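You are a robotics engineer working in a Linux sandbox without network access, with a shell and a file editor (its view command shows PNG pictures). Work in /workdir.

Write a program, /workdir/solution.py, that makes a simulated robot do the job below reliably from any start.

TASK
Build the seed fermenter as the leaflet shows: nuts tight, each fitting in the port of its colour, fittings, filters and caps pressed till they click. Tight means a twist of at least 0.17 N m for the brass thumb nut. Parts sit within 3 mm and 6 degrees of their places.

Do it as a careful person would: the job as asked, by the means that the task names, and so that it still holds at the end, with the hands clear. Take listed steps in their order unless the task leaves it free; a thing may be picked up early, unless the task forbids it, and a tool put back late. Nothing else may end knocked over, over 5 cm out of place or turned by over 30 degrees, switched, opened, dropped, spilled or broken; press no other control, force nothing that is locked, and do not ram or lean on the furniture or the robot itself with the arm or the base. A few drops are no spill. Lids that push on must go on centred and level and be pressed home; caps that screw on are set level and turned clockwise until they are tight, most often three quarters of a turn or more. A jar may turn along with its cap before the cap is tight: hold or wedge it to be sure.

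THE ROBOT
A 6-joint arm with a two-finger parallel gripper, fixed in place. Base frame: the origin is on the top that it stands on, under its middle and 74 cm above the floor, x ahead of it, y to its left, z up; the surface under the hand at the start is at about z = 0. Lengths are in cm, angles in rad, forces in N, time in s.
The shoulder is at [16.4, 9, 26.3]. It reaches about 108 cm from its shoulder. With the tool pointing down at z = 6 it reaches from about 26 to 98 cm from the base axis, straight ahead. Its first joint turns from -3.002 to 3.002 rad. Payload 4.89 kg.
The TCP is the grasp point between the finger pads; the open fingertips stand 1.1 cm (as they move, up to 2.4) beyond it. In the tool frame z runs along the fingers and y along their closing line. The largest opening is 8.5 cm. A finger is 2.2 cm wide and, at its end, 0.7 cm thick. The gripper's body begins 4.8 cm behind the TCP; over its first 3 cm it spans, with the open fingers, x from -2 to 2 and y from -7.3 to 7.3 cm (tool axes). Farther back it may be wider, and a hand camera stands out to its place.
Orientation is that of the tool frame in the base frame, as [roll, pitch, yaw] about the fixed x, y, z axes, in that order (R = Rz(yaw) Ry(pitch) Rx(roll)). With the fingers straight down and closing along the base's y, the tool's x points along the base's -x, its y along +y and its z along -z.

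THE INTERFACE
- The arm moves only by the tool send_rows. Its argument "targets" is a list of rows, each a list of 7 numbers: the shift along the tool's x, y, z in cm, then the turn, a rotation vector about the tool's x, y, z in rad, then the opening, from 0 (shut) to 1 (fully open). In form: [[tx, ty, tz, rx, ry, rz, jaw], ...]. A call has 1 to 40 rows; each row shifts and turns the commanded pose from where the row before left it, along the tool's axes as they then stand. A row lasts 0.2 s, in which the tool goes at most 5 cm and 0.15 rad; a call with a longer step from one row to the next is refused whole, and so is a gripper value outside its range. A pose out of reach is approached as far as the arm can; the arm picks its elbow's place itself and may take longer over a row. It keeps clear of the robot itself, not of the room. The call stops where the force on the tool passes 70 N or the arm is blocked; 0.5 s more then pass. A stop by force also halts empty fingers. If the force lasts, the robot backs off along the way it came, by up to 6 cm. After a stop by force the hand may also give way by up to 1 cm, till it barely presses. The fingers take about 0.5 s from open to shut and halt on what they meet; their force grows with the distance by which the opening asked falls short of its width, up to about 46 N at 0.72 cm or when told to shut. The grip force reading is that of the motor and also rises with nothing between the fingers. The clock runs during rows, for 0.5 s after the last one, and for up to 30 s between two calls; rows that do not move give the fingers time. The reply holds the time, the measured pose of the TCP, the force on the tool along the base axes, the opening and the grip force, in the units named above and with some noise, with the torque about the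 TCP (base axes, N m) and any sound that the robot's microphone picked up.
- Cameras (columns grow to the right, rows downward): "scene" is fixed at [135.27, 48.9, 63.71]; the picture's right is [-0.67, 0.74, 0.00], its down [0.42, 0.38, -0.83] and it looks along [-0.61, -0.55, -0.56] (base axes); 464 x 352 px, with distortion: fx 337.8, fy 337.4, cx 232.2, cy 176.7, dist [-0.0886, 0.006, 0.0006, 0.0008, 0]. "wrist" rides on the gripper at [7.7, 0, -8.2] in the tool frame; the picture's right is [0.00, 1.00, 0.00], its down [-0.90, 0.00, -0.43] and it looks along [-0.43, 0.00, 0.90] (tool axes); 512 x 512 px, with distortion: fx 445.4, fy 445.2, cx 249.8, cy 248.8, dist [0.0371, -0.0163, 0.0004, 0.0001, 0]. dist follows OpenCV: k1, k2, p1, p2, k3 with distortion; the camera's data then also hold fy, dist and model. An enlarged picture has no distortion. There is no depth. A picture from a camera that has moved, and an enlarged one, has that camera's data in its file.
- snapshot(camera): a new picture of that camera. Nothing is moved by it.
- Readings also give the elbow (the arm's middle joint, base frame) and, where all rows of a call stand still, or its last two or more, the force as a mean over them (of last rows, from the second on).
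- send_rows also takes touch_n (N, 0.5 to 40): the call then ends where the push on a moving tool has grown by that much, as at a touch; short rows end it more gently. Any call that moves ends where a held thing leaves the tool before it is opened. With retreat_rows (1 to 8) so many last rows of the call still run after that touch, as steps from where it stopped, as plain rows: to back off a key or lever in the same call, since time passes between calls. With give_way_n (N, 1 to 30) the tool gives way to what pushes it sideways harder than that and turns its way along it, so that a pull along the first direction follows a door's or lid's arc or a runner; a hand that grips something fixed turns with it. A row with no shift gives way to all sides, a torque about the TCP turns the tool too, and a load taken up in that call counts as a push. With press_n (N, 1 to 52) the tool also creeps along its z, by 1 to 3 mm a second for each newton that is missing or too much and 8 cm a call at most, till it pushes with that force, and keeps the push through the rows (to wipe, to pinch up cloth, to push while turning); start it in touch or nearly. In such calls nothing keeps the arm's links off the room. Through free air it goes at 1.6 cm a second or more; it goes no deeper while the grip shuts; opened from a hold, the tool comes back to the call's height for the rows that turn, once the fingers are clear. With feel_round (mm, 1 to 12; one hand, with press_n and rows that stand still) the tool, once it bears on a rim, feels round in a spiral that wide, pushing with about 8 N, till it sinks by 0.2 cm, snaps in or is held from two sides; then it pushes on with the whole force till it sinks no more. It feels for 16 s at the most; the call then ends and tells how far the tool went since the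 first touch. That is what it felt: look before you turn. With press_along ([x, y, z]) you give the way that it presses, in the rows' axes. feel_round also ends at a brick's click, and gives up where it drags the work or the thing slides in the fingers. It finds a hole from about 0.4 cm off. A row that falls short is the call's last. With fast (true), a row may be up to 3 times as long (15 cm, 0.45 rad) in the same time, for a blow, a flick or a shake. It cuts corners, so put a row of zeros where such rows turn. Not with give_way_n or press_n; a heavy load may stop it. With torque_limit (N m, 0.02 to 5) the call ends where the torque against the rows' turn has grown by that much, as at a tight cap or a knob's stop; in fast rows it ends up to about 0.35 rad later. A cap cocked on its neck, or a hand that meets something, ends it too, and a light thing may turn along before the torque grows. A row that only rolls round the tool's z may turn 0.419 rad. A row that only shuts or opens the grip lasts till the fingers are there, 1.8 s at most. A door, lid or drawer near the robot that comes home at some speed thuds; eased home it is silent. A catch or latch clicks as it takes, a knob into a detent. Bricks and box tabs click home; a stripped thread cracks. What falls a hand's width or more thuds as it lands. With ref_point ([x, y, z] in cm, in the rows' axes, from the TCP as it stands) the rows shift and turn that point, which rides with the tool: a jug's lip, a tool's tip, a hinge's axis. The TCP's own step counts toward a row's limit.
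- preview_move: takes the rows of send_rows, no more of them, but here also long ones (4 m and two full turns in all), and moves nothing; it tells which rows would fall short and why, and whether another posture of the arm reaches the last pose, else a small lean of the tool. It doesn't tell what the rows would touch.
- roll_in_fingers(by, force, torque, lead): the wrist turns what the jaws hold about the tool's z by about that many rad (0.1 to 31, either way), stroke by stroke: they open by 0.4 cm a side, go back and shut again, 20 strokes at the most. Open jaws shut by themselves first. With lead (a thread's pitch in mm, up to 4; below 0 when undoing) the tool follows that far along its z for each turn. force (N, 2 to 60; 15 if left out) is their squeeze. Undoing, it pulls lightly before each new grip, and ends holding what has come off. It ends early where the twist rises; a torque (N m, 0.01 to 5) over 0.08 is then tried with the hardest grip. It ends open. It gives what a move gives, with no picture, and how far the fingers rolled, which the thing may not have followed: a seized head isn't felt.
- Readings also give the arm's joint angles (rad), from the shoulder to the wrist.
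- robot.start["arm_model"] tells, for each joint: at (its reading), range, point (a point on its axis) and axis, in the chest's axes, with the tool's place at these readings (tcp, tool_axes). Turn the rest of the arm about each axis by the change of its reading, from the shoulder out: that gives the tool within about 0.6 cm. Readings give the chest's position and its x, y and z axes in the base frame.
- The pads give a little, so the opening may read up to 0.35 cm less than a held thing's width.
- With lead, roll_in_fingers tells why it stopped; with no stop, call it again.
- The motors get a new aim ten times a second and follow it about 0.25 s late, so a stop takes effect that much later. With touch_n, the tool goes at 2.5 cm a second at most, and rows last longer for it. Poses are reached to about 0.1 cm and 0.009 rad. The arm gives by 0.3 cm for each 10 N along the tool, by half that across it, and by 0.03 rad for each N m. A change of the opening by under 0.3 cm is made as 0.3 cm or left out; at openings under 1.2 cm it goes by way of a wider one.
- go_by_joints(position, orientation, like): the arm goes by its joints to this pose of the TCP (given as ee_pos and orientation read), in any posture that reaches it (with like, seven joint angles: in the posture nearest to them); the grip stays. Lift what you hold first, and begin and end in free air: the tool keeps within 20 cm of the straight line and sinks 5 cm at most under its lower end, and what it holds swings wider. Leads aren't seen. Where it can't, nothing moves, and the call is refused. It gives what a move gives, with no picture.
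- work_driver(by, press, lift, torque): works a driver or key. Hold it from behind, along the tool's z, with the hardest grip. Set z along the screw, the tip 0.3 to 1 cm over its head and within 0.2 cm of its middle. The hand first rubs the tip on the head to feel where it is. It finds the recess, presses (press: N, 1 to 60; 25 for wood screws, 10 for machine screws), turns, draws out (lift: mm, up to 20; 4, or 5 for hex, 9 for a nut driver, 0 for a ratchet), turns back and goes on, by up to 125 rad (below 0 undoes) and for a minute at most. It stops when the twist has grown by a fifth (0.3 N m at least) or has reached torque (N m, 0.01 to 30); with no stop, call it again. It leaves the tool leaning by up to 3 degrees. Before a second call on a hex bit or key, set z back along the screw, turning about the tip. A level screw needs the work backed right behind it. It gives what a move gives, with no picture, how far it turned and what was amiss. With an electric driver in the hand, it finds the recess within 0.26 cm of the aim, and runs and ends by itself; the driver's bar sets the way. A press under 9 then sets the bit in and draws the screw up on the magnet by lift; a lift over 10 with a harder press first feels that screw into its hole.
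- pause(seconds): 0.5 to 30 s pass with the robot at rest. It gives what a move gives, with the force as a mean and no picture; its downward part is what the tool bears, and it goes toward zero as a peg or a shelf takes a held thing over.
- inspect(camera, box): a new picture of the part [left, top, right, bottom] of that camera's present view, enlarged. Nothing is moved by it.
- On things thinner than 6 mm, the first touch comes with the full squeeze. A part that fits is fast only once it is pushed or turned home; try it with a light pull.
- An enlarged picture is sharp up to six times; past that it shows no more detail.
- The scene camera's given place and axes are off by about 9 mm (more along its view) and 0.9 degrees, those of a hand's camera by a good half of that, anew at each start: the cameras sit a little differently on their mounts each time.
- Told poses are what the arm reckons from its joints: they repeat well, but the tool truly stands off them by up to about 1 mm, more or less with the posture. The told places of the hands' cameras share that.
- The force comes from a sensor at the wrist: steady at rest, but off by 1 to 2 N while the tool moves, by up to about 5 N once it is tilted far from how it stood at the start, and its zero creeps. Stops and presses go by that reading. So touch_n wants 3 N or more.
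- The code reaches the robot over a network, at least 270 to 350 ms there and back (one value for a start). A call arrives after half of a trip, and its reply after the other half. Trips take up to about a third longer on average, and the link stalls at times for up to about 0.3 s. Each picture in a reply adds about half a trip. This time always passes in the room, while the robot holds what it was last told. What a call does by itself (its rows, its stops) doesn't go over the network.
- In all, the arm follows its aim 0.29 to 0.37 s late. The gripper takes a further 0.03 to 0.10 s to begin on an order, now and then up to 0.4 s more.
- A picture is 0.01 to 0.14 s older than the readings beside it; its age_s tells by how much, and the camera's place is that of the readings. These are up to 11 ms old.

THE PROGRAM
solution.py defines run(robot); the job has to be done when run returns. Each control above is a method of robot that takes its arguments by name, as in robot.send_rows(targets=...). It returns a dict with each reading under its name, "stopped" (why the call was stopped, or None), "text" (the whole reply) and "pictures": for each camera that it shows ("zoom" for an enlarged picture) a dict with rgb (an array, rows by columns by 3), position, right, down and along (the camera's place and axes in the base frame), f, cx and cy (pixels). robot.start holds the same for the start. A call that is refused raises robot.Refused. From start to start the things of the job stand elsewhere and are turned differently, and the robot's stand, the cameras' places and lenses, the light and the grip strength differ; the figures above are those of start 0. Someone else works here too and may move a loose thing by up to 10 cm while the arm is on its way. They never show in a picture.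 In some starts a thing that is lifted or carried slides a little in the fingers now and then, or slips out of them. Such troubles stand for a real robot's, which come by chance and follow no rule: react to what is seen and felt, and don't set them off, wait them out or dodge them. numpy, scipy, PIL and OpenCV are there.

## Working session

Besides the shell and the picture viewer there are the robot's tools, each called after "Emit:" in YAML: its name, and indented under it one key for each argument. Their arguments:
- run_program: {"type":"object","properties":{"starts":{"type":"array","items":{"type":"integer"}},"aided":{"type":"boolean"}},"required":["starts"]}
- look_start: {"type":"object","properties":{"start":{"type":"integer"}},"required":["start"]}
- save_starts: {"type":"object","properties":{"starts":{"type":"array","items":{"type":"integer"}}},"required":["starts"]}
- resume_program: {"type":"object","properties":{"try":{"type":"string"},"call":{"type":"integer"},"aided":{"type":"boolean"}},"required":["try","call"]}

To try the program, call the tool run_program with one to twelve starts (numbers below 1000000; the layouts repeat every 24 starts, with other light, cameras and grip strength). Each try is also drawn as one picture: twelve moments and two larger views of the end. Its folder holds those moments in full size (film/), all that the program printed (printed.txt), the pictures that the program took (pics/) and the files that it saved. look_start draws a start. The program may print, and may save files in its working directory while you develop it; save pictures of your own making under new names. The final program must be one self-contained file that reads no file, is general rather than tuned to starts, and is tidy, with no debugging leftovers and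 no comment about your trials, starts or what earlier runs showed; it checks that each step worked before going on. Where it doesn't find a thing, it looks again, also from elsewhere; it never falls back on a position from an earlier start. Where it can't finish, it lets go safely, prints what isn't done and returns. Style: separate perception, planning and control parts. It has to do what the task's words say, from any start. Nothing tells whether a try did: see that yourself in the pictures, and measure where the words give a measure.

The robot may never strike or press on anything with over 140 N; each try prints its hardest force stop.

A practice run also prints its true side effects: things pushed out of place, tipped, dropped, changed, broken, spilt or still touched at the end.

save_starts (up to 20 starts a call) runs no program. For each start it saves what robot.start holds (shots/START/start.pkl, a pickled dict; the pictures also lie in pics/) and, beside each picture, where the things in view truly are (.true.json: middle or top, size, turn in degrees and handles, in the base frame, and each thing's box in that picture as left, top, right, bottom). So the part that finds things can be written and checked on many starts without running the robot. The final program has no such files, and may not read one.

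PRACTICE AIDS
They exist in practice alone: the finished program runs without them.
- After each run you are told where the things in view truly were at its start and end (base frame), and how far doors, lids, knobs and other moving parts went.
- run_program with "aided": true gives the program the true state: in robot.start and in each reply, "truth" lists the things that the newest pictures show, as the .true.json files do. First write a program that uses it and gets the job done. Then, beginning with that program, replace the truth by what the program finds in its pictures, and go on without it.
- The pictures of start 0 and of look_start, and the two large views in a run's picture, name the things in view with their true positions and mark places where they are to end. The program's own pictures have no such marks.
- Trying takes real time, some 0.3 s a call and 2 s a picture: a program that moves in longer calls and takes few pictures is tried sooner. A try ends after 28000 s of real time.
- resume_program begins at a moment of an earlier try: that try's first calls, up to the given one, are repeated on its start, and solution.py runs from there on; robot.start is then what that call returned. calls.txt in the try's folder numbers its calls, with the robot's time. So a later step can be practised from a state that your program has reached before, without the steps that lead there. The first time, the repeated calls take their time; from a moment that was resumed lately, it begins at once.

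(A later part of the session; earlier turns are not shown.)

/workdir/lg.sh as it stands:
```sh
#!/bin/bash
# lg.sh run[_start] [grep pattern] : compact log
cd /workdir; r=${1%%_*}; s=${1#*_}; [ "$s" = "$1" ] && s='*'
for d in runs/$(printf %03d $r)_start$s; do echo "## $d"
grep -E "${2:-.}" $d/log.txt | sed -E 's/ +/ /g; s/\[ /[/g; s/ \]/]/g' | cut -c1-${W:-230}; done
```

Emit:
run_program:
  starts: [0,1,2,4,5,6,7,8]
  aided: true

```text
start 0: the program ran to its end; ended at 331 s after 195 calls; force stops 0; side effects: none; picture: runs/024_start0/film.png
truly, at the start (base frame, cm): fermenter vessel middle [72.0, -1.3, 7.5], turned 172.0 degrees; steel turbine middle [92.5, 2.4, 1.2], turned 173.0 degrees; white spacer sleeve middle [85.9, 1.9, 1.0], turned -148.0 degrees; teal impeller middle [97.8, 8.9, 1.2], turned 157.0 degrees; red seal ring middle [110.8, -2.2, 0.6], turned -161.0 degrees; beige head plate middle [93.1, -10.7, 1.7], turned -179.0 degrees; purple spindle cap middle [97.9, 0.1, 0.7], turned -149.0 degrees; brass thumb nut middle [63.8, 12.2, 0.9], turned -179.0 degrees; brass thumb nut middle [50.7, -6.5, 0.9], turned -173.0 degrees; brass thumb nut middle [41.4, -2.5, 0.9], turned -144.0 degrees; red acidity probe middle [39.3, -18.7, 7.1], turned 169.0 degrees; blue oxygen probe middle [56.6, -22.0, 7.1], turned 169.0 degrees; yellow temperature sensor middle [43.6, -19.5, 7.0], turned 169.0 degrees; green air sparger middle [34.9, -17.9, 7.5], turned 169.0 degrees; orange sample pipe middle [52.2, -21.2, 7.0], turned 169.0 degrees; black blanking bung middle [60.9, -22.8, 9.8], turned 169.0 degrees
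truly, at the end (base frame, cm): fermenter vessel middle [72.0, -1.3, 7.5], turned 172.0 degrees; steel turbine middle [92.5, 2.2, 1.2], turned 174.0 degrees; white spacer sleeve middle [54.8, -2.0, 0.7], turned 32.0 degrees; teal impeller middle [97.8, 8.8, 1.2], turned 157.0 degrees; red seal ring middle [110.8, -2.2, 0.6], turned -161.0 degrees; beige head plate middle [93.1, -10.7, 1.7], turned -179.0 degrees; purple spindle cap middle [49.5, 15.9, 0.7], turned -82.0 degrees; brass thumb nut middle [57.0, 15.2, 0.9], turned -179.0 degrees; brass thumb nut middle [50.7, -6.5, 0.9], turned -173.0 degrees; brass thumb nut middle [41.4, -2.5, 0.9], turned -144.0 degrees; red acidity probe middle [39.3, -18.7, 7.1], turned 169.0 degrees; blue oxygen probe middle [56.6, -22.0, 7.1], turned 169.0 degrees; yellow temperature sensor middle [23.8, 4.9, 0.9], turned 96.0 degrees; green air sparger middle [34.9, -17.9, 7.5], turned 169.0 degrees; orange sample pipe middle [52.2, -21.2, 7.0], turned 169.0 degrees; black blanking bung middle [60.9, -22.9, 9.8], turned 170.0 degrees
EXC

start 1: the program ran to its end; ended at 404 s after 239 calls; force stops 0; side effects: ws tip on the floor; picture: runs/024_start1/film.png
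truly, at the start (base frame, cm): fermenter vessel middle [71.1, -7.6, 7.5], turned -177.0 degrees; steel turbine middle [86.0, 15.1, 1.2], turned 167.0 degrees; white spacer sleeve middle [80.6, 12.7, 1.0], turned -179.0 degrees; teal impeller middle [97.1, 6.4, 1.2], turned -172.0 degrees; red seal ring middle [109.9, -0.2, 0.6], turned 178.0 degrees; beige head plate middle [91.4, -8.1, 1.7], turned -155.0 degrees; purple spindle cap middle [103.3, 8.6, 0.7], turned -175.0 degrees; brass thumb nut middle [52.8, -2.3, 0.9], turned 152.0 degrees; brass thumb nut middle [53.4, -8.5, 0.9], turned 161.0 degrees; brass thumb nut middle [46.8, 5.5, 0.9], turned -179.0 degrees; red acidity probe middle [34.7, -19.5, 7.1], turned 180.0 degrees; blue oxygen probe middle [52.3, -19.5, 7.1], turned 180.0 degrees; yellow temperature sensor middle [39.1, -19.5, 7.0], turned 180.0 degrees; green air sparger middle [30.3, -19.5, 7.5], turned 180.0 degrees; orange sample pipe middle [47.9, -19.5, 7.0], turned 180.0 degrees; black blanking bung middle [56.7, -19.5, 9.8], turned 180.0 degrees
truly, at the end (base frame, cm): fermenter vessel middle [71.1, -7.6, 7.5], turned -177.0 degrees; steel turbine middle [72.1, 8.6, 1.2], turned 85.0 degrees; white spacer sleeve middle [75.3, 12.8, 1.0], turned -146.0 degrees; teal impeller middle [84.4, 12.0, 1.2], turned -120.0 degrees; red seal ring middle [109.9, -0.2, 0.6], turned 178.0 degrees; beige head plate middle [91.4, -8.1, 1.7], turned -155.0 degrees; brass thumb nut middle [52.8, -2.3, 0.9], turned 153.0 degrees; brass thumb nut middle [58.7, 8.8, 0.9], turned 67.0 degrees; brass thumb nut middle [46.8, 5.5, 0.9], turned -179.0 degrees; red acidity probe middle [39.8, 12.8, 0.8], turned 58.0 degrees; green air sparger middle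 [87.7, 11.7, 0.8], turned -70.0 degrees; green inlet filter middle [46.7, 11.5, 1.3], turned 24.0 degrees; finned condenser middle [39.4, -2.4, 1.1], turned 141.0 degrees; white exhaust filter middle [55.7, 10.0, 1.4], turned -153.0 degrees; probe holder middle [43.5, -19.5, 4.6], turned 180.0 degrees

start 2: the program ran to its end; ended at 1328 s after 731 calls; force stops 0; side effects: none; picture: runs/024_start2/film.png
truly, at the start (base frame, cm): fermenter vessel middle [71.3, -0.2, 7.5], turned 165.0 degrees; steel turbine middle [73.1, 13.9, 1.2], turned 143.0 degrees; white spacer sleeve middle [92.0, 2.3, 1.0], turned 171.0 degrees; teal impeller middle [97.0, 4.4, 1.2], turned -164.0 degrees; red seal ring middle [109.4, -2.3, 0.6], turned 147.0 degrees; beige head plate middle [91.7, -9.2, 1.7], turned 168.0 degrees; purple spindle cap middle [101.1, 15.5, 0.7], turned 155.0 degrees; brass thumb nut middle [56.9, 2.9, 0.9], turned -155.0 degrees; brass thumb nut middle [52.1, -0.5, 0.9], turned 172.0 degrees; red acidity probe middle [39.4, -23.8, 7.1], turned -160.0 degrees; blue oxygen probe middle [56.0, -17.7, 7.1], turned -160.0 degrees; yellow temperature sensor middle [43.6, -22.3, 7.0], turned -160.0 degrees; green air sparger middle [35.3, -25.3, 7.5], turned -160.0 degrees; orange sample pipe middle [51.8, -19.3, 7.0], turned -160.0 degrees; black blanking bung middle [60.1, -16.2, 9.8], turned -160.0 degrees; green inlet filter middle [62.0, 13.9, 1.5], turned -156.0 degrees
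truly, at the end (base frame, cm): fermenter vessel middle [71.2, -0.2, 7.5], turned 165.0 degrees; steel turbine middle [71.2, -0.2, 5.2], turned 102.0 degrees; beige head plate middle [70.9, -1.2, 14.5], turned 165.0 degrees; brass thumb nut middle [77.7, 1.0, 14.9], turned -149.0 degrees; brass thumb nut middle [66.2, 4.0, 14.8], turned -3.0 degrees; red acidity probe middle [72.1, -3.6, 11.9], turned -125.0 degrees; yellow temperature sensor middle [74.6, -1.1, 11.8], turned -134.0 degrees; green air sparger middle [67.8, 0.7, 12.3], turned -108.0 degrees; orange sample pipe middle [73.6, 2.3, 11.8], turned -134.0 degrees; black blanking bung middle [70.2, 3.2, 14.5], turned -139.0 degrees; green inlet filter middle [67.8, 0.7, 19.6], turned -171.0 degrees; orange sample cap middle [73.6, 2.3, 17.9], turned -172.0 degrees; finned condenser middle [71.2, -0.2, 18.2], turned -130.0 degrees; white exhaust filter middle [71.2, -0.2, 22.4], turned -155.0 degrees
The fermenter is built.

start 4: the program ran to its end; ended at 1206 s after 621 calls; force stops 0; side effects: none; picture: runs/024_start4/film.png
truly, at the start (base frame, cm): fermenter vessel middle [70.9, -2.2, 7.5], turned -179.0 degrees; steel turbine middle [84.3, 10.2, 1.2], turned -168.0 degrees; white spacer sleeve middle [90.3, 15.3, 1.0], turned -159.0 degrees; teal impeller middle [100.3, 12.8, 1.2], turned -176.0 degrees; red seal ring middle [110.2, -5.3, 0.6], turned -159.0 degrees; beige head plate middle [90.9, -7.6, 1.7], turned -171.0 degrees; purple spindle cap middle [108.7, 5.4, 0.7], turned -164.0 degrees; brass thumb nut middle [59.0, 1.2, 0.9], turned -168.0 degrees; brass thumb nut middle [62.4, 13.0, 0.9], turned 174.0 degrees; brass thumb nut middle [50.1, 2.8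, 0.9], turned 167.0 degrees; red acidity probe middle [34.5, -11.1, 7.1], turned -172.0 degrees; blue oxygen probe middle [51.9, -8.5, 7.1], turned -172.0 degrees; yellow temperature sensor middle [38.8, -10.4, 7.0], turned -172.0 degrees; green air sparger middle [30.1, -11.7, 7.5], turned -172.0 degrees; orange sample pipe middle [47.6, -9.1, 7.0], turned -172.0 degrees; black blanking bung middle [56.3, -7.9, 9.8], turned -172.0 degrees
truly, at the end (base frame, cm): fermenter vessel middle [70.8, -2.2, 7.5], turned -178.0 degrees; steel turbine middle [70.8, -2.2, 5.2], turned -175.0 degrees; beige head plate middle [70.8, -3.2, 14.5], turned -178.0 degrees; brass thumb nut middle [76.7, 0.8, 14.8], turned 76.0 degrees; brass thumb nut middle [71.0, -8.8, 14.8], turned 143.0 degrees; brass thumb nut middle [64.7, 0.4, 14.8], turned 136.0 degrees; red acidity probe middle [34.5, -11.1, 7.1], turned -172.0 degrees; blue oxygen probe middle [51.9, -8.5, 7.1], turned -172.0 degrees; yellow temperature sensor middle [38.9, -10.4, 7.0], turned -172.0 degrees; green air sparger middle [30.2, -11.7, 7.5], turned -172.0 degrees; orange sample pipe middle [47.6, -9.2, 7.0], turned -172.0 degrees; black blanking bung middle [56.3, -8.0, 9.8], turned 179.0 degrees; green inlet filter middle [68.2, 12.4, 1.5], turned -167.0 degrees; finned condenser middle [43.2, -9.8, 11.2], turned -172.0 degrees; white exhaust filter middle [38.4, 0.1, 1.5], turned -150.0 degrees
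Stopped, as the blanking bung does not go into its place. Not done: blanking bung, acidity probe, oxygen probe, temperature sensor, air sparger, sample pipe, condenser, sample cap, inlet filter, exhaust filter.

start 5: the program ran to its end; ended at 1314 s after 712 calls; force stops 0; side effects: none; picture: runs/024_start5/film.png
truly, at the start (base frame, cm): fermenter vessel middle [70.2, -5.3, 7.5], turned 172.0 degrees; steel turbine middle [78.8, 14.9, 1.2], turned 152.0 degrees; white spacer sleeve middle [82.4, 6.9, 1.0], turned 153.0 degrees; teal impeller middle [93.6, 5.1, 1.2], turned 160.0 degrees; red seal ring middle [106.6, -5.6, 0.6], turned 160.0 degrees; beige head plate middle [89.4, -7.6, 1.7], turned 179.0 degrees; purple spindle cap middle [103.7, 8.2, 0.7], turned 177.0 degrees; brass thumb nut middle [64.1, 13.9, 0.9], turned -174.0 degrees; brass thumb nut middle [63.5, 6.8, 0.9], turned 178.0 degrees; brass thumb nut middle [56.9, 15.5, 0.9], turned -149.0 degrees; red acidity probe middle [33.3, -12.0, 7.1], turned -173.0 degrees; blue oxygen probe middle [50.8, -10.0, 7.1], turned -173.0 degrees; yellow temperature sensor middle [37.7, -11.5, 7.0], turned -173.0 degrees; green air sparger middle [29.0, -12.6, 7.5], turned -173.0 degrees; orange sample pipe middle [46.4, -10.5, 7.0], turned -173.0 degrees; black blanking bung middle [55.2, -9.5, 9.8], turned -173.0 degrees
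truly, at the end (base frame, cm): fermenter vessel middle [70.1, -5.3, 7.5], turned 171.0 degrees; steel turbine middle [70.1, -5.3, 5.2], turned 112.0 degrees; beige head plate middle [70.0, -6.3, 14.5], turned 171.0 degrees; brass thumb nut middle [76.5, -3.5, 14.8], turned 147.0 degrees; brass thumb nut middle [69.1, -11.9, 14.8], turned 150.0 degrees; brass thumb nut middle [64.6, -1.6, 14.8], turned 160.0 degrees; red acidity probe middle [71.4, -8.6, 11.9], turned -138.0 degrees; blue oxygen probe middle [68.0, -8.0, 11.9], turned -157.0 degrees; yellow temperature sensor middle [73.7, -5.9, 11.8], turned -168.0 degrees; green air sparger middle [66.7, -4.8, 12.3], turned -132.0 degrees; orange sample pipe middle [72.4, -2.6, 11.8], turned -158.0 degrees; black blanking bung middle [69.0, -2.0, 14.5], turned -163.0 degrees; green inlet filter middle [66.7, -4.7, 19.6], turned -171.0 degrees; orange sample cap middle [72.4, -2.6, 17.9], turned -140.0 degrees; finned condenser middle [70.2, -5.3, 18.2], turned -152.0 degrees; white exhaust filter middle [70.2, -5.3, 22.4], turned -148.0 degrees
The fermenter is built.

start 6: the program ran to its end; ended at 1210 s after 679 calls; force stops 0; side effects: none; picture: runs/024_start6/film.png
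truly, at the start (base frame, cm): fermenter vessel middle [70.7, -4.9, 7.5], turned -170.0 degrees; steel turbine middle [75.0, 13.1, 1.2], turned -142.0 degrees; white spacer sleeve middle [81.9, 16.4, 1.0], turned 172.0 degrees; teal impeller middle [97.2, 10.1, 1.2], turned -158.0 degrees; red seal ring middle [110.1, 0.8, 0.6], turned -146.0 degrees; beige head plate middle [90.3, -2.5, 1.7], turned 169.0 degrees; purple spindle cap middle [93.4, 15.4, 0.7], turned -178.0 degrees; brass thumb nut middle [68.3, 8.6, 0.9], turned 156.0 degrees; brass thumb nut middle [55.1, 0.3, 0.9], turned 160.0 degrees; brass thumb nut middle [56.7, 4.8, 0.9], turned -171.0 degrees; red acidity probe middle [34.3, -13.3, 7.1], turned -170.0 degrees; blue oxygen probe middle [51.7, -10.2, 7.1], turned -170.0 degrees; yellow temperature sensor middle [38.7, -12.5, 7.0], turned -170.0 degrees; green air sparger middle [30.0, -14.1, 7.5], turned -170.0 degrees; orange sample pipe middle [47.3, -11.0, 7.0], turned -170.0 degrees; black blanking bung middle [56.0, -9.5, 9.8], turned -170.0 degrees
truly, at the end (base frame, cm): fermenter vessel middle [70.7, -4.9, 7.5], turned -170.0 degrees; beige head plate middle [70.8, -5.9, 14.5], turned -171.0 degrees; brass thumb nut middle [71.8, -11.4, 14.8], turned 136.0 degrees; brass thumb nut middle [76.1, -1.2, 14.8], turned 165.0 degrees; brass thumb nut middle [64.3, -3.2, 14.8], turned 117.0 degrees; red acidity probe middle [72.8, -7.6, 11.9], turned -107.0 degrees; blue oxygen probe middle [69.4, -8.2, 11.9], turned -160.0 degrees; yellow temperature sensor middle [74.1, -4.3, 11.8], turned -146.0 degrees; green air sparger middle [67.2, -5.5, 12.3], turned -126.0 degrees; orange sample pipe middle [71.8, -1.6, 11.8], turned -150.0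 degrees; black blanking bung middle [68.4, -2.2, 14.5], turned -161.0 degrees; green inlet filter middle [67.1, -5.5, 19.6], turned 146.0 degrees; orange sample cap middle [71.8, -1.6, 17.9], turned -168.0 degrees; finned condenser middle [70.6, -4.9, 18.2], turned -150.0 degrees; white exhaust filter middle [70.6, -4.9, 22.4], turned -147.0 degrees
The fermenter is built.

start 7: the program ran to its end; ended at 399 s after 253 calls; force stops 0; side effects: none; picture: runs/024_start7/film.png
truly, at the start (base frame, cm): fermenter vessel middle [69.3, -0.7, 7.5], turned 176.0 degrees; steel turbine middle [82.2, 10.3, 1.2], turned -180.0 degrees; white spacer sleeve middle [80.2, 15.0, 1.0], turned -148.0 degrees; teal impeller middle [97.0, 14.8, 1.2], turned -173.0 degrees; red seal ring middle [108.9, -0.8, 0.6], turned 160.0 degrees; beige head plate middle [92.5, -2.7, 1.7], turned 180.0 degrees; purple spindle cap middle [103.5, 16.6, 0.7], turned 166.0 degrees; brass thumb nut middle [55.8, -5.0, 0.9], turned 162.0 degrees; brass thumb nut middle [64.9, 11.9, 0.9], turned 178.0 degrees; brass thumb nut middle [57.4, 2.1, 0.9], turned 154.0 degrees; red acidity probe middle [36.6, -17.5, 7.1], turned 170.0 degrees; blue oxygen probe middle [53.9, -20.6, 7.1], turned 170.0 degrees; yellow temperature sensor middle [40.9, -18.3, 7.0], turned 170.0 degrees; green air sparger middle [32.2, -16.7, 7.5], turned 170.0 degrees; orange sample pipe middle [49.6, -19.8, 7.0], turned 170.0 degrees; black blanking bung middle [58.2, -21.4, 9.8], turned 170.0 degrees
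truly, at the end (base frame, cm): fermenter vessel middle [69.3, -0.8, 7.5], turned 176.0 degrees; steel turbine middle [69.3, -0.8, 5.2], turned 170.0 degrees; teal impeller middle [69.1, -0.7, 9.6], turned 175.0 degrees; red seal ring middle [69.4, -0.8, 12.2], turned 155.0 degrees; beige head plate middle [69.2, -1.7, 14.5], turned 175.0 degrees; brass thumb nut middle [68.8, -7.3, 15.4], turned 162.0 degrees; brass thumb nut middle [64.9, 11.9, 0.9], turned 178.0 degrees; brass thumb nut middle [57.4, 2.1, 0.9], turned 154.0 degrees; red acidity probe middle [36.6, -17.5, 7.1], turned 170.0 degrees; blue oxygen probe middle [53.9, -20.6, 7.1], turned 170.0 degrees; yellow temperature sensor middle [40.9, -18.3, 7.0], turned 170.0 degrees; green air sparger middle [32.2, -16.7, 7.5], turned 170.0 degrees; orange sample pipe middle [49.6, -19.8, 7.0], turned 170.0 degrees; black blanking bung middle [58.2, -21.4, 9.8], turned 170.0 degrees; green inlet filter middle [50.5, 4.0, 1.5], turned -162.0 degrees; orange sample cap middle [50.5, 8.3, 0.9], turned -160.0 degrees
Stopped, as the thumb nut is not where it was. Not done: thumb nut, blanking bung, acidity probe, oxygen probe, temperature sensor, air sparger, sample pipe, condenser, sample cap, inlet filter, exhaust filter.

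start 8: the program ran to its end; ended at 407 s after 234 calls; force stops 0; side effects: none; picture: runs/024_start8/film.png
truly, at the start (base frame, cm): fermenter vessel middle [70.9, 0.7, 7.5], turned -178.0 degrees; steel turbine middle [80.9, 15.4, 1.2], turned -166.0 degrees; white spacer sleeve middle [87.0, 15.8, 1.0], turned -178.0 degrees; teal impeller middle [97.5, 14.8, 1.2], turned 162.0 degrees; red seal ring middle [108.4, -8.8, 0.6], turned -153.0 degrees; beige head plate middle [90.2, -5.1, 1.7], turned -160.0 degrees; purple spindle cap middle [109.5, 11.3, 0.7], turned 162.0 degrees; brass thumb nut middle [58.3, 3.9, 0.9], turned 152.0 degrees; brass thumb nut middle [55.7, 15.3, 0.9], turned -151.0 degrees; brass thumb nut middle [45.4, -1.8, 0.9], turned 175.0 degrees; red acidity probe middle [42.7, -16.8, 7.1], turned 168.0 degrees; blue oxygen probe middle [59.9, -20.5, 7.1], turned 168.0 degrees; yellow temperature sensor middle [47.0, -17.7, 7.0], turned 168.0 degrees; green air sparger middle [38.4, -15.9, 7.5], turned 168.0 degrees; orange sample pipe middle [55.6, -19.6, 7.0], turned 168.0 degrees; black blanking bung middle [64.2, -21.4, 9.8], turned 168.0 degrees
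truly, at the end (base frame, cm): fermenter vessel middle [70.9, 0.7, 7.5], turned -178.0 degrees; steel turbine middle [70.9, 0.8, 5.2], turned -177.0 degrees; teal impeller middle [70.6, 0.7, 9.6], turned -178.0 degrees; red seal ring middle [70.9, 0.7, 12.2], turned -146.0 degrees; beige head plate middle [71.3, -0.4, 16.1], turned -162.0 degrees; brass thumb nut middle [58.3, 3.9, 0.9], turned 152.0 degrees; brass thumb nut middle [55.7, 15.3, 0.9], turned -151.0 degrees; brass thumb nut middle [45.4, -1.8, 0.9], turned 175.0 degrees; red acidity probe middle [42.7, -16.8, 7.1], turned 168.0 degrees; blue oxygen probe middle [59.9, -20.5, 7.1], turned 168.0 degrees; yellow temperature sensor middle [47.0, -17.7, 7.0], turned 168.0 degrees; green air sparger middle [38.4, -15.9, 7.5], turned 168.0 degrees; orange sample pipe middle [55.6, -19.6, 7.0], turned 168.0 degrees; black blanking bung middle [64.2, -21.4, 9.8], turned 168.0 degrees; green inlet filter middle [48.1, 4.2, 1.5], turned -170.0 degrees; orange sample cap middle [42.4, 2.0, 0.9], turned 146.0 degrees
Stopped, as not found: head plate. Not done: head plate, thumb nut, blanking bung, acidity probe, oxygen probe, temperature sensor, air sparger, sample pipe, condenser, sample cap, inlet filter, exhaust filter.
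```

```bash
cd /workdir; W=150 ./lg.sh 24 "TROUBLE|END|Error|left the|thud|drop failed|LIES" | sed -E 's/F \[[^]]*\] T \[[^]]*\]//' | cut -c1-130; tail -8 runs/024_start0/log.txt | cut -c1-200
```

```text
## runs/024_start0
[71|88] send_rows 4 [-3.868 2.506 0.] {} -> z 22.03  o 5.92 g 0.1 ['heard: thud']
[82|102] send_rows 4 [0.349 3.481 0.] {} -> z 23.70  o 5.96 g 0.1 ['heard: thud']
[85|105] !! TROUBLE the thumb nut is not where it was
[85|105] drop failed thumb nut the thumb nut is not where it was
[92|116] !! TROUBLE the inlet filter is not where it was
[92|116] drop failed inlet filter the inlet filter is not where it was
[99|133] !! TROUBLE the blanking bung is not where it was
[99|133] drop failed blanking bung the blanking bung is not where it was
[106|150] !! TROUBLE the turbine is not where it was
[106|150] drop failed turbine the turbine is not where it was
[113|160] !! TROUBLE the impeller is not where it was
[113|160] drop failed impeller the impeller is not where it was
[118|171] !! TROUBLE the sample cap is not where it was
[118|171] drop failed sample cap the sample cap is not where it was
[129|190] send_rows 4 [-3.731 1.837 0.] {} -> z 25.54  o 5.96 g 0.1 ["out of reach, approached as far as the a
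[132|193] !! TROUBLE the exhaust filter is not where it was
[132|193] drop failed exhaust filter the exhaust filter is not where it was
[164|216] LIES steel turbine [92.5, 2.2, 1.2] 0
[168|221] LIES white spacer sleeve [54.8, -2.0, 0.7] 90
[172|225] LIES teal impeller [97.8, 8.8, 1.2] 0
[176|230] LIES brass thumb nut [57.0, 15.2, 0.9] 0
[180|234] LIES purple spindle cap [49.5, 15.9, 0.7] 89
[184|239] LIES brass thumb nut [50.7, -6.5, 0.9] 0
[188|244] LIES brass thumb nut [41.4, -2.5, 0.9] 0
[192|248] LIES yellow temperature sensor [23.8, 4.9, 0.9] 90
[195|251] !! TROUBLE the arm does not get there
[195|251] END real 251s
## runs/024_start1
[63|81] send_rows 4 [3.589 -1.505 0.] {} -> z 25.36  o 5.95 g 0.0 ['heard: thud']
[74|93] send_rows 4 [0.397 -3.78 0.] {} -> z 20.62  o 5.92 g 0.1 ['heard: thud']
[85|106] send_rows 4 [2.307 -1.574 0.] {} -> z 23.04  o 6.0 g 0.0 ['heard: thud']
[96|121] send_rows 4 [-2.372 -1.901 0.] {} -> z 20.81  o 5.95 g 0.0 ['heard: thud']
[107|133] send_rows 4 [3.846 3.693 0.] {} -> z 23.52  o 5.95 g 0.1 ['heard: thud']
[118|151] send_rows 4 [-2.715 3.759 0.] {} -> z 26.06  o 5.95 g 0.0 ['heard: thud']
[129|167] send_rows 4 [2.213 0.904 0.] {} -> z 21.93  o 5.92 g 0.0 ['heard: thud, thud, thud']
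[140|179] send_rows 4 [-0.325 -3.501 0.] {} -> z 23.48  o 6.0 g 0.0 ['heard: thud']
[150|189] send_rows 40 [10.97 -3.61 -19.31] {} -> z 25.52  o 0.0 g 33.6 stopped in row 13: the held thing left 
[150|189] !! TROUBLE the sleeve is not where it was
[150|189] drop failed sleeve the sleeve is not where it was
[161|205] send_rows 4 [0.087 2.024 0.] {} -> z 19.63  o 6.0 g 0.0 ['heard: thud']
[172|220] send_rows 4 [2.297 -2.467 0.] {} -> z 19.84  o 5.95 g 0.1 ['heard: thud']
[207|243] LIES steel turbine [72.1, 8.6, 1.2] 0
[211|249] LIES white spacer sleeve [75.3, 12.8, 1.0] 0
[215|253] LIES teal impeller [84.4, 12.0, 1.2] 180
[219|257] LIES brass thumb nut [52.8, -2.3, 0.9] 0
[223|263] LIES brass thumb nut [58.7, 8.8, 0.9] 180
[227|267] LIES green air sparger [87.7, 11.7, 0.8] 90
[231|272] LIES brass thumb nut [46.8, 5.5, 0.9] 0
[235|277] LIES red acidity probe [39.8, 12.8, 0.8] 88
[239|281] END real 281s
## runs/024_start2
[350|942] !! TROUBLE a nut does not get tight
[364|1012] !! TROUBLE a nut does not get tight
[731|2218] END real 2218s
## runs/024_start4
[172|229] send_rows 10 [19.97 2.63 -15.61] {} -> z 22.60  o 0.0 g 47.9 stopped in row 7: the held thing lef
[172|229] !! TROUBLE the head plate is not where it was
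[446|1506] !! TROUBLE the blanking bung does not go into its place
[483|1754] !! TROUBLE the blanking bung does not go into its place
[526|1946] !! TROUBLE the blanking bung does not go into its place
[570|2132] !! TROUBLE the blanking bung does not go into its place
[612|2283] !! TROUBLE the blanking bung does not go into its place
[621|2298] END real 2298s
## runs/024_start5
[94|117] !! TROUBLE the impeller is not where it was
[712|2149] END real 2149s
## runs/024_start6
[679|1963] END real 1963s
## runs/024_start7
[206|286] !! TROUBLE the thumb nut is not where it was
[217|313] !! TROUBLE the thumb nut is not where it was
[228|339] !! TROUBLE the thumb nut is not where it was
[239|367] !! TROUBLE the thumb nut is not where it was
[250|396] !! TROUBLE the thumb nut is not where it was
[253|408] END real 408s
## runs/024_start8
[194|308] !! TROUBLE the head plate is not where it was
[204|319] !! TROUBLE the head plate is not where it was
[231|351] !! TROUBLE not found: head plate
[234|354] END real 354s
  File "solution.py", line 1124, in face
    self.travel(self.planner.viewpoint(point, distance, yaw, slant, self.arm.opening, self.load))
  File "solution.py", line 1121, in travel
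    raise Trouble('the arm does not get there')
<run_path>.Trouble: the arm does not get there

[195|251] TRUTH [('fermenter vessel', [72.0, -1.3, 7.5]), ('steel turbine', [92.5, 2.2, 1.2]), ('white spacer sleeve', [54.8, -2.0, 0.7]), ('teal impeller', [97.8, 8.8, 1.2]), ('red seal ring', [110.8
[195|251] END real 251s
```

```bash
cd /workdir && wc -l src/*.py && ls runs | tail -20
```

```text
   109 src/devtail.py
    89 src/kin.py
    91 src/p0_head.py
   268 src/p1_parts.py
   370 src/p2_vision.py
   230 src/p3_plan.py
   115 src/p4_control.py
   259 src/p5_job.py
   308 src/p6_build.py
   203 src/vis.py
  2042 total
022_start2
022_start3
022_start4
022_start5
022_start6
022_start7
023_start0
023_start1
023_start2
023_start3
023_start4
023_start5
024_start0
024_start1
024_start2
024_start4
024_start5
024_start6
024_start7
024_start8
```

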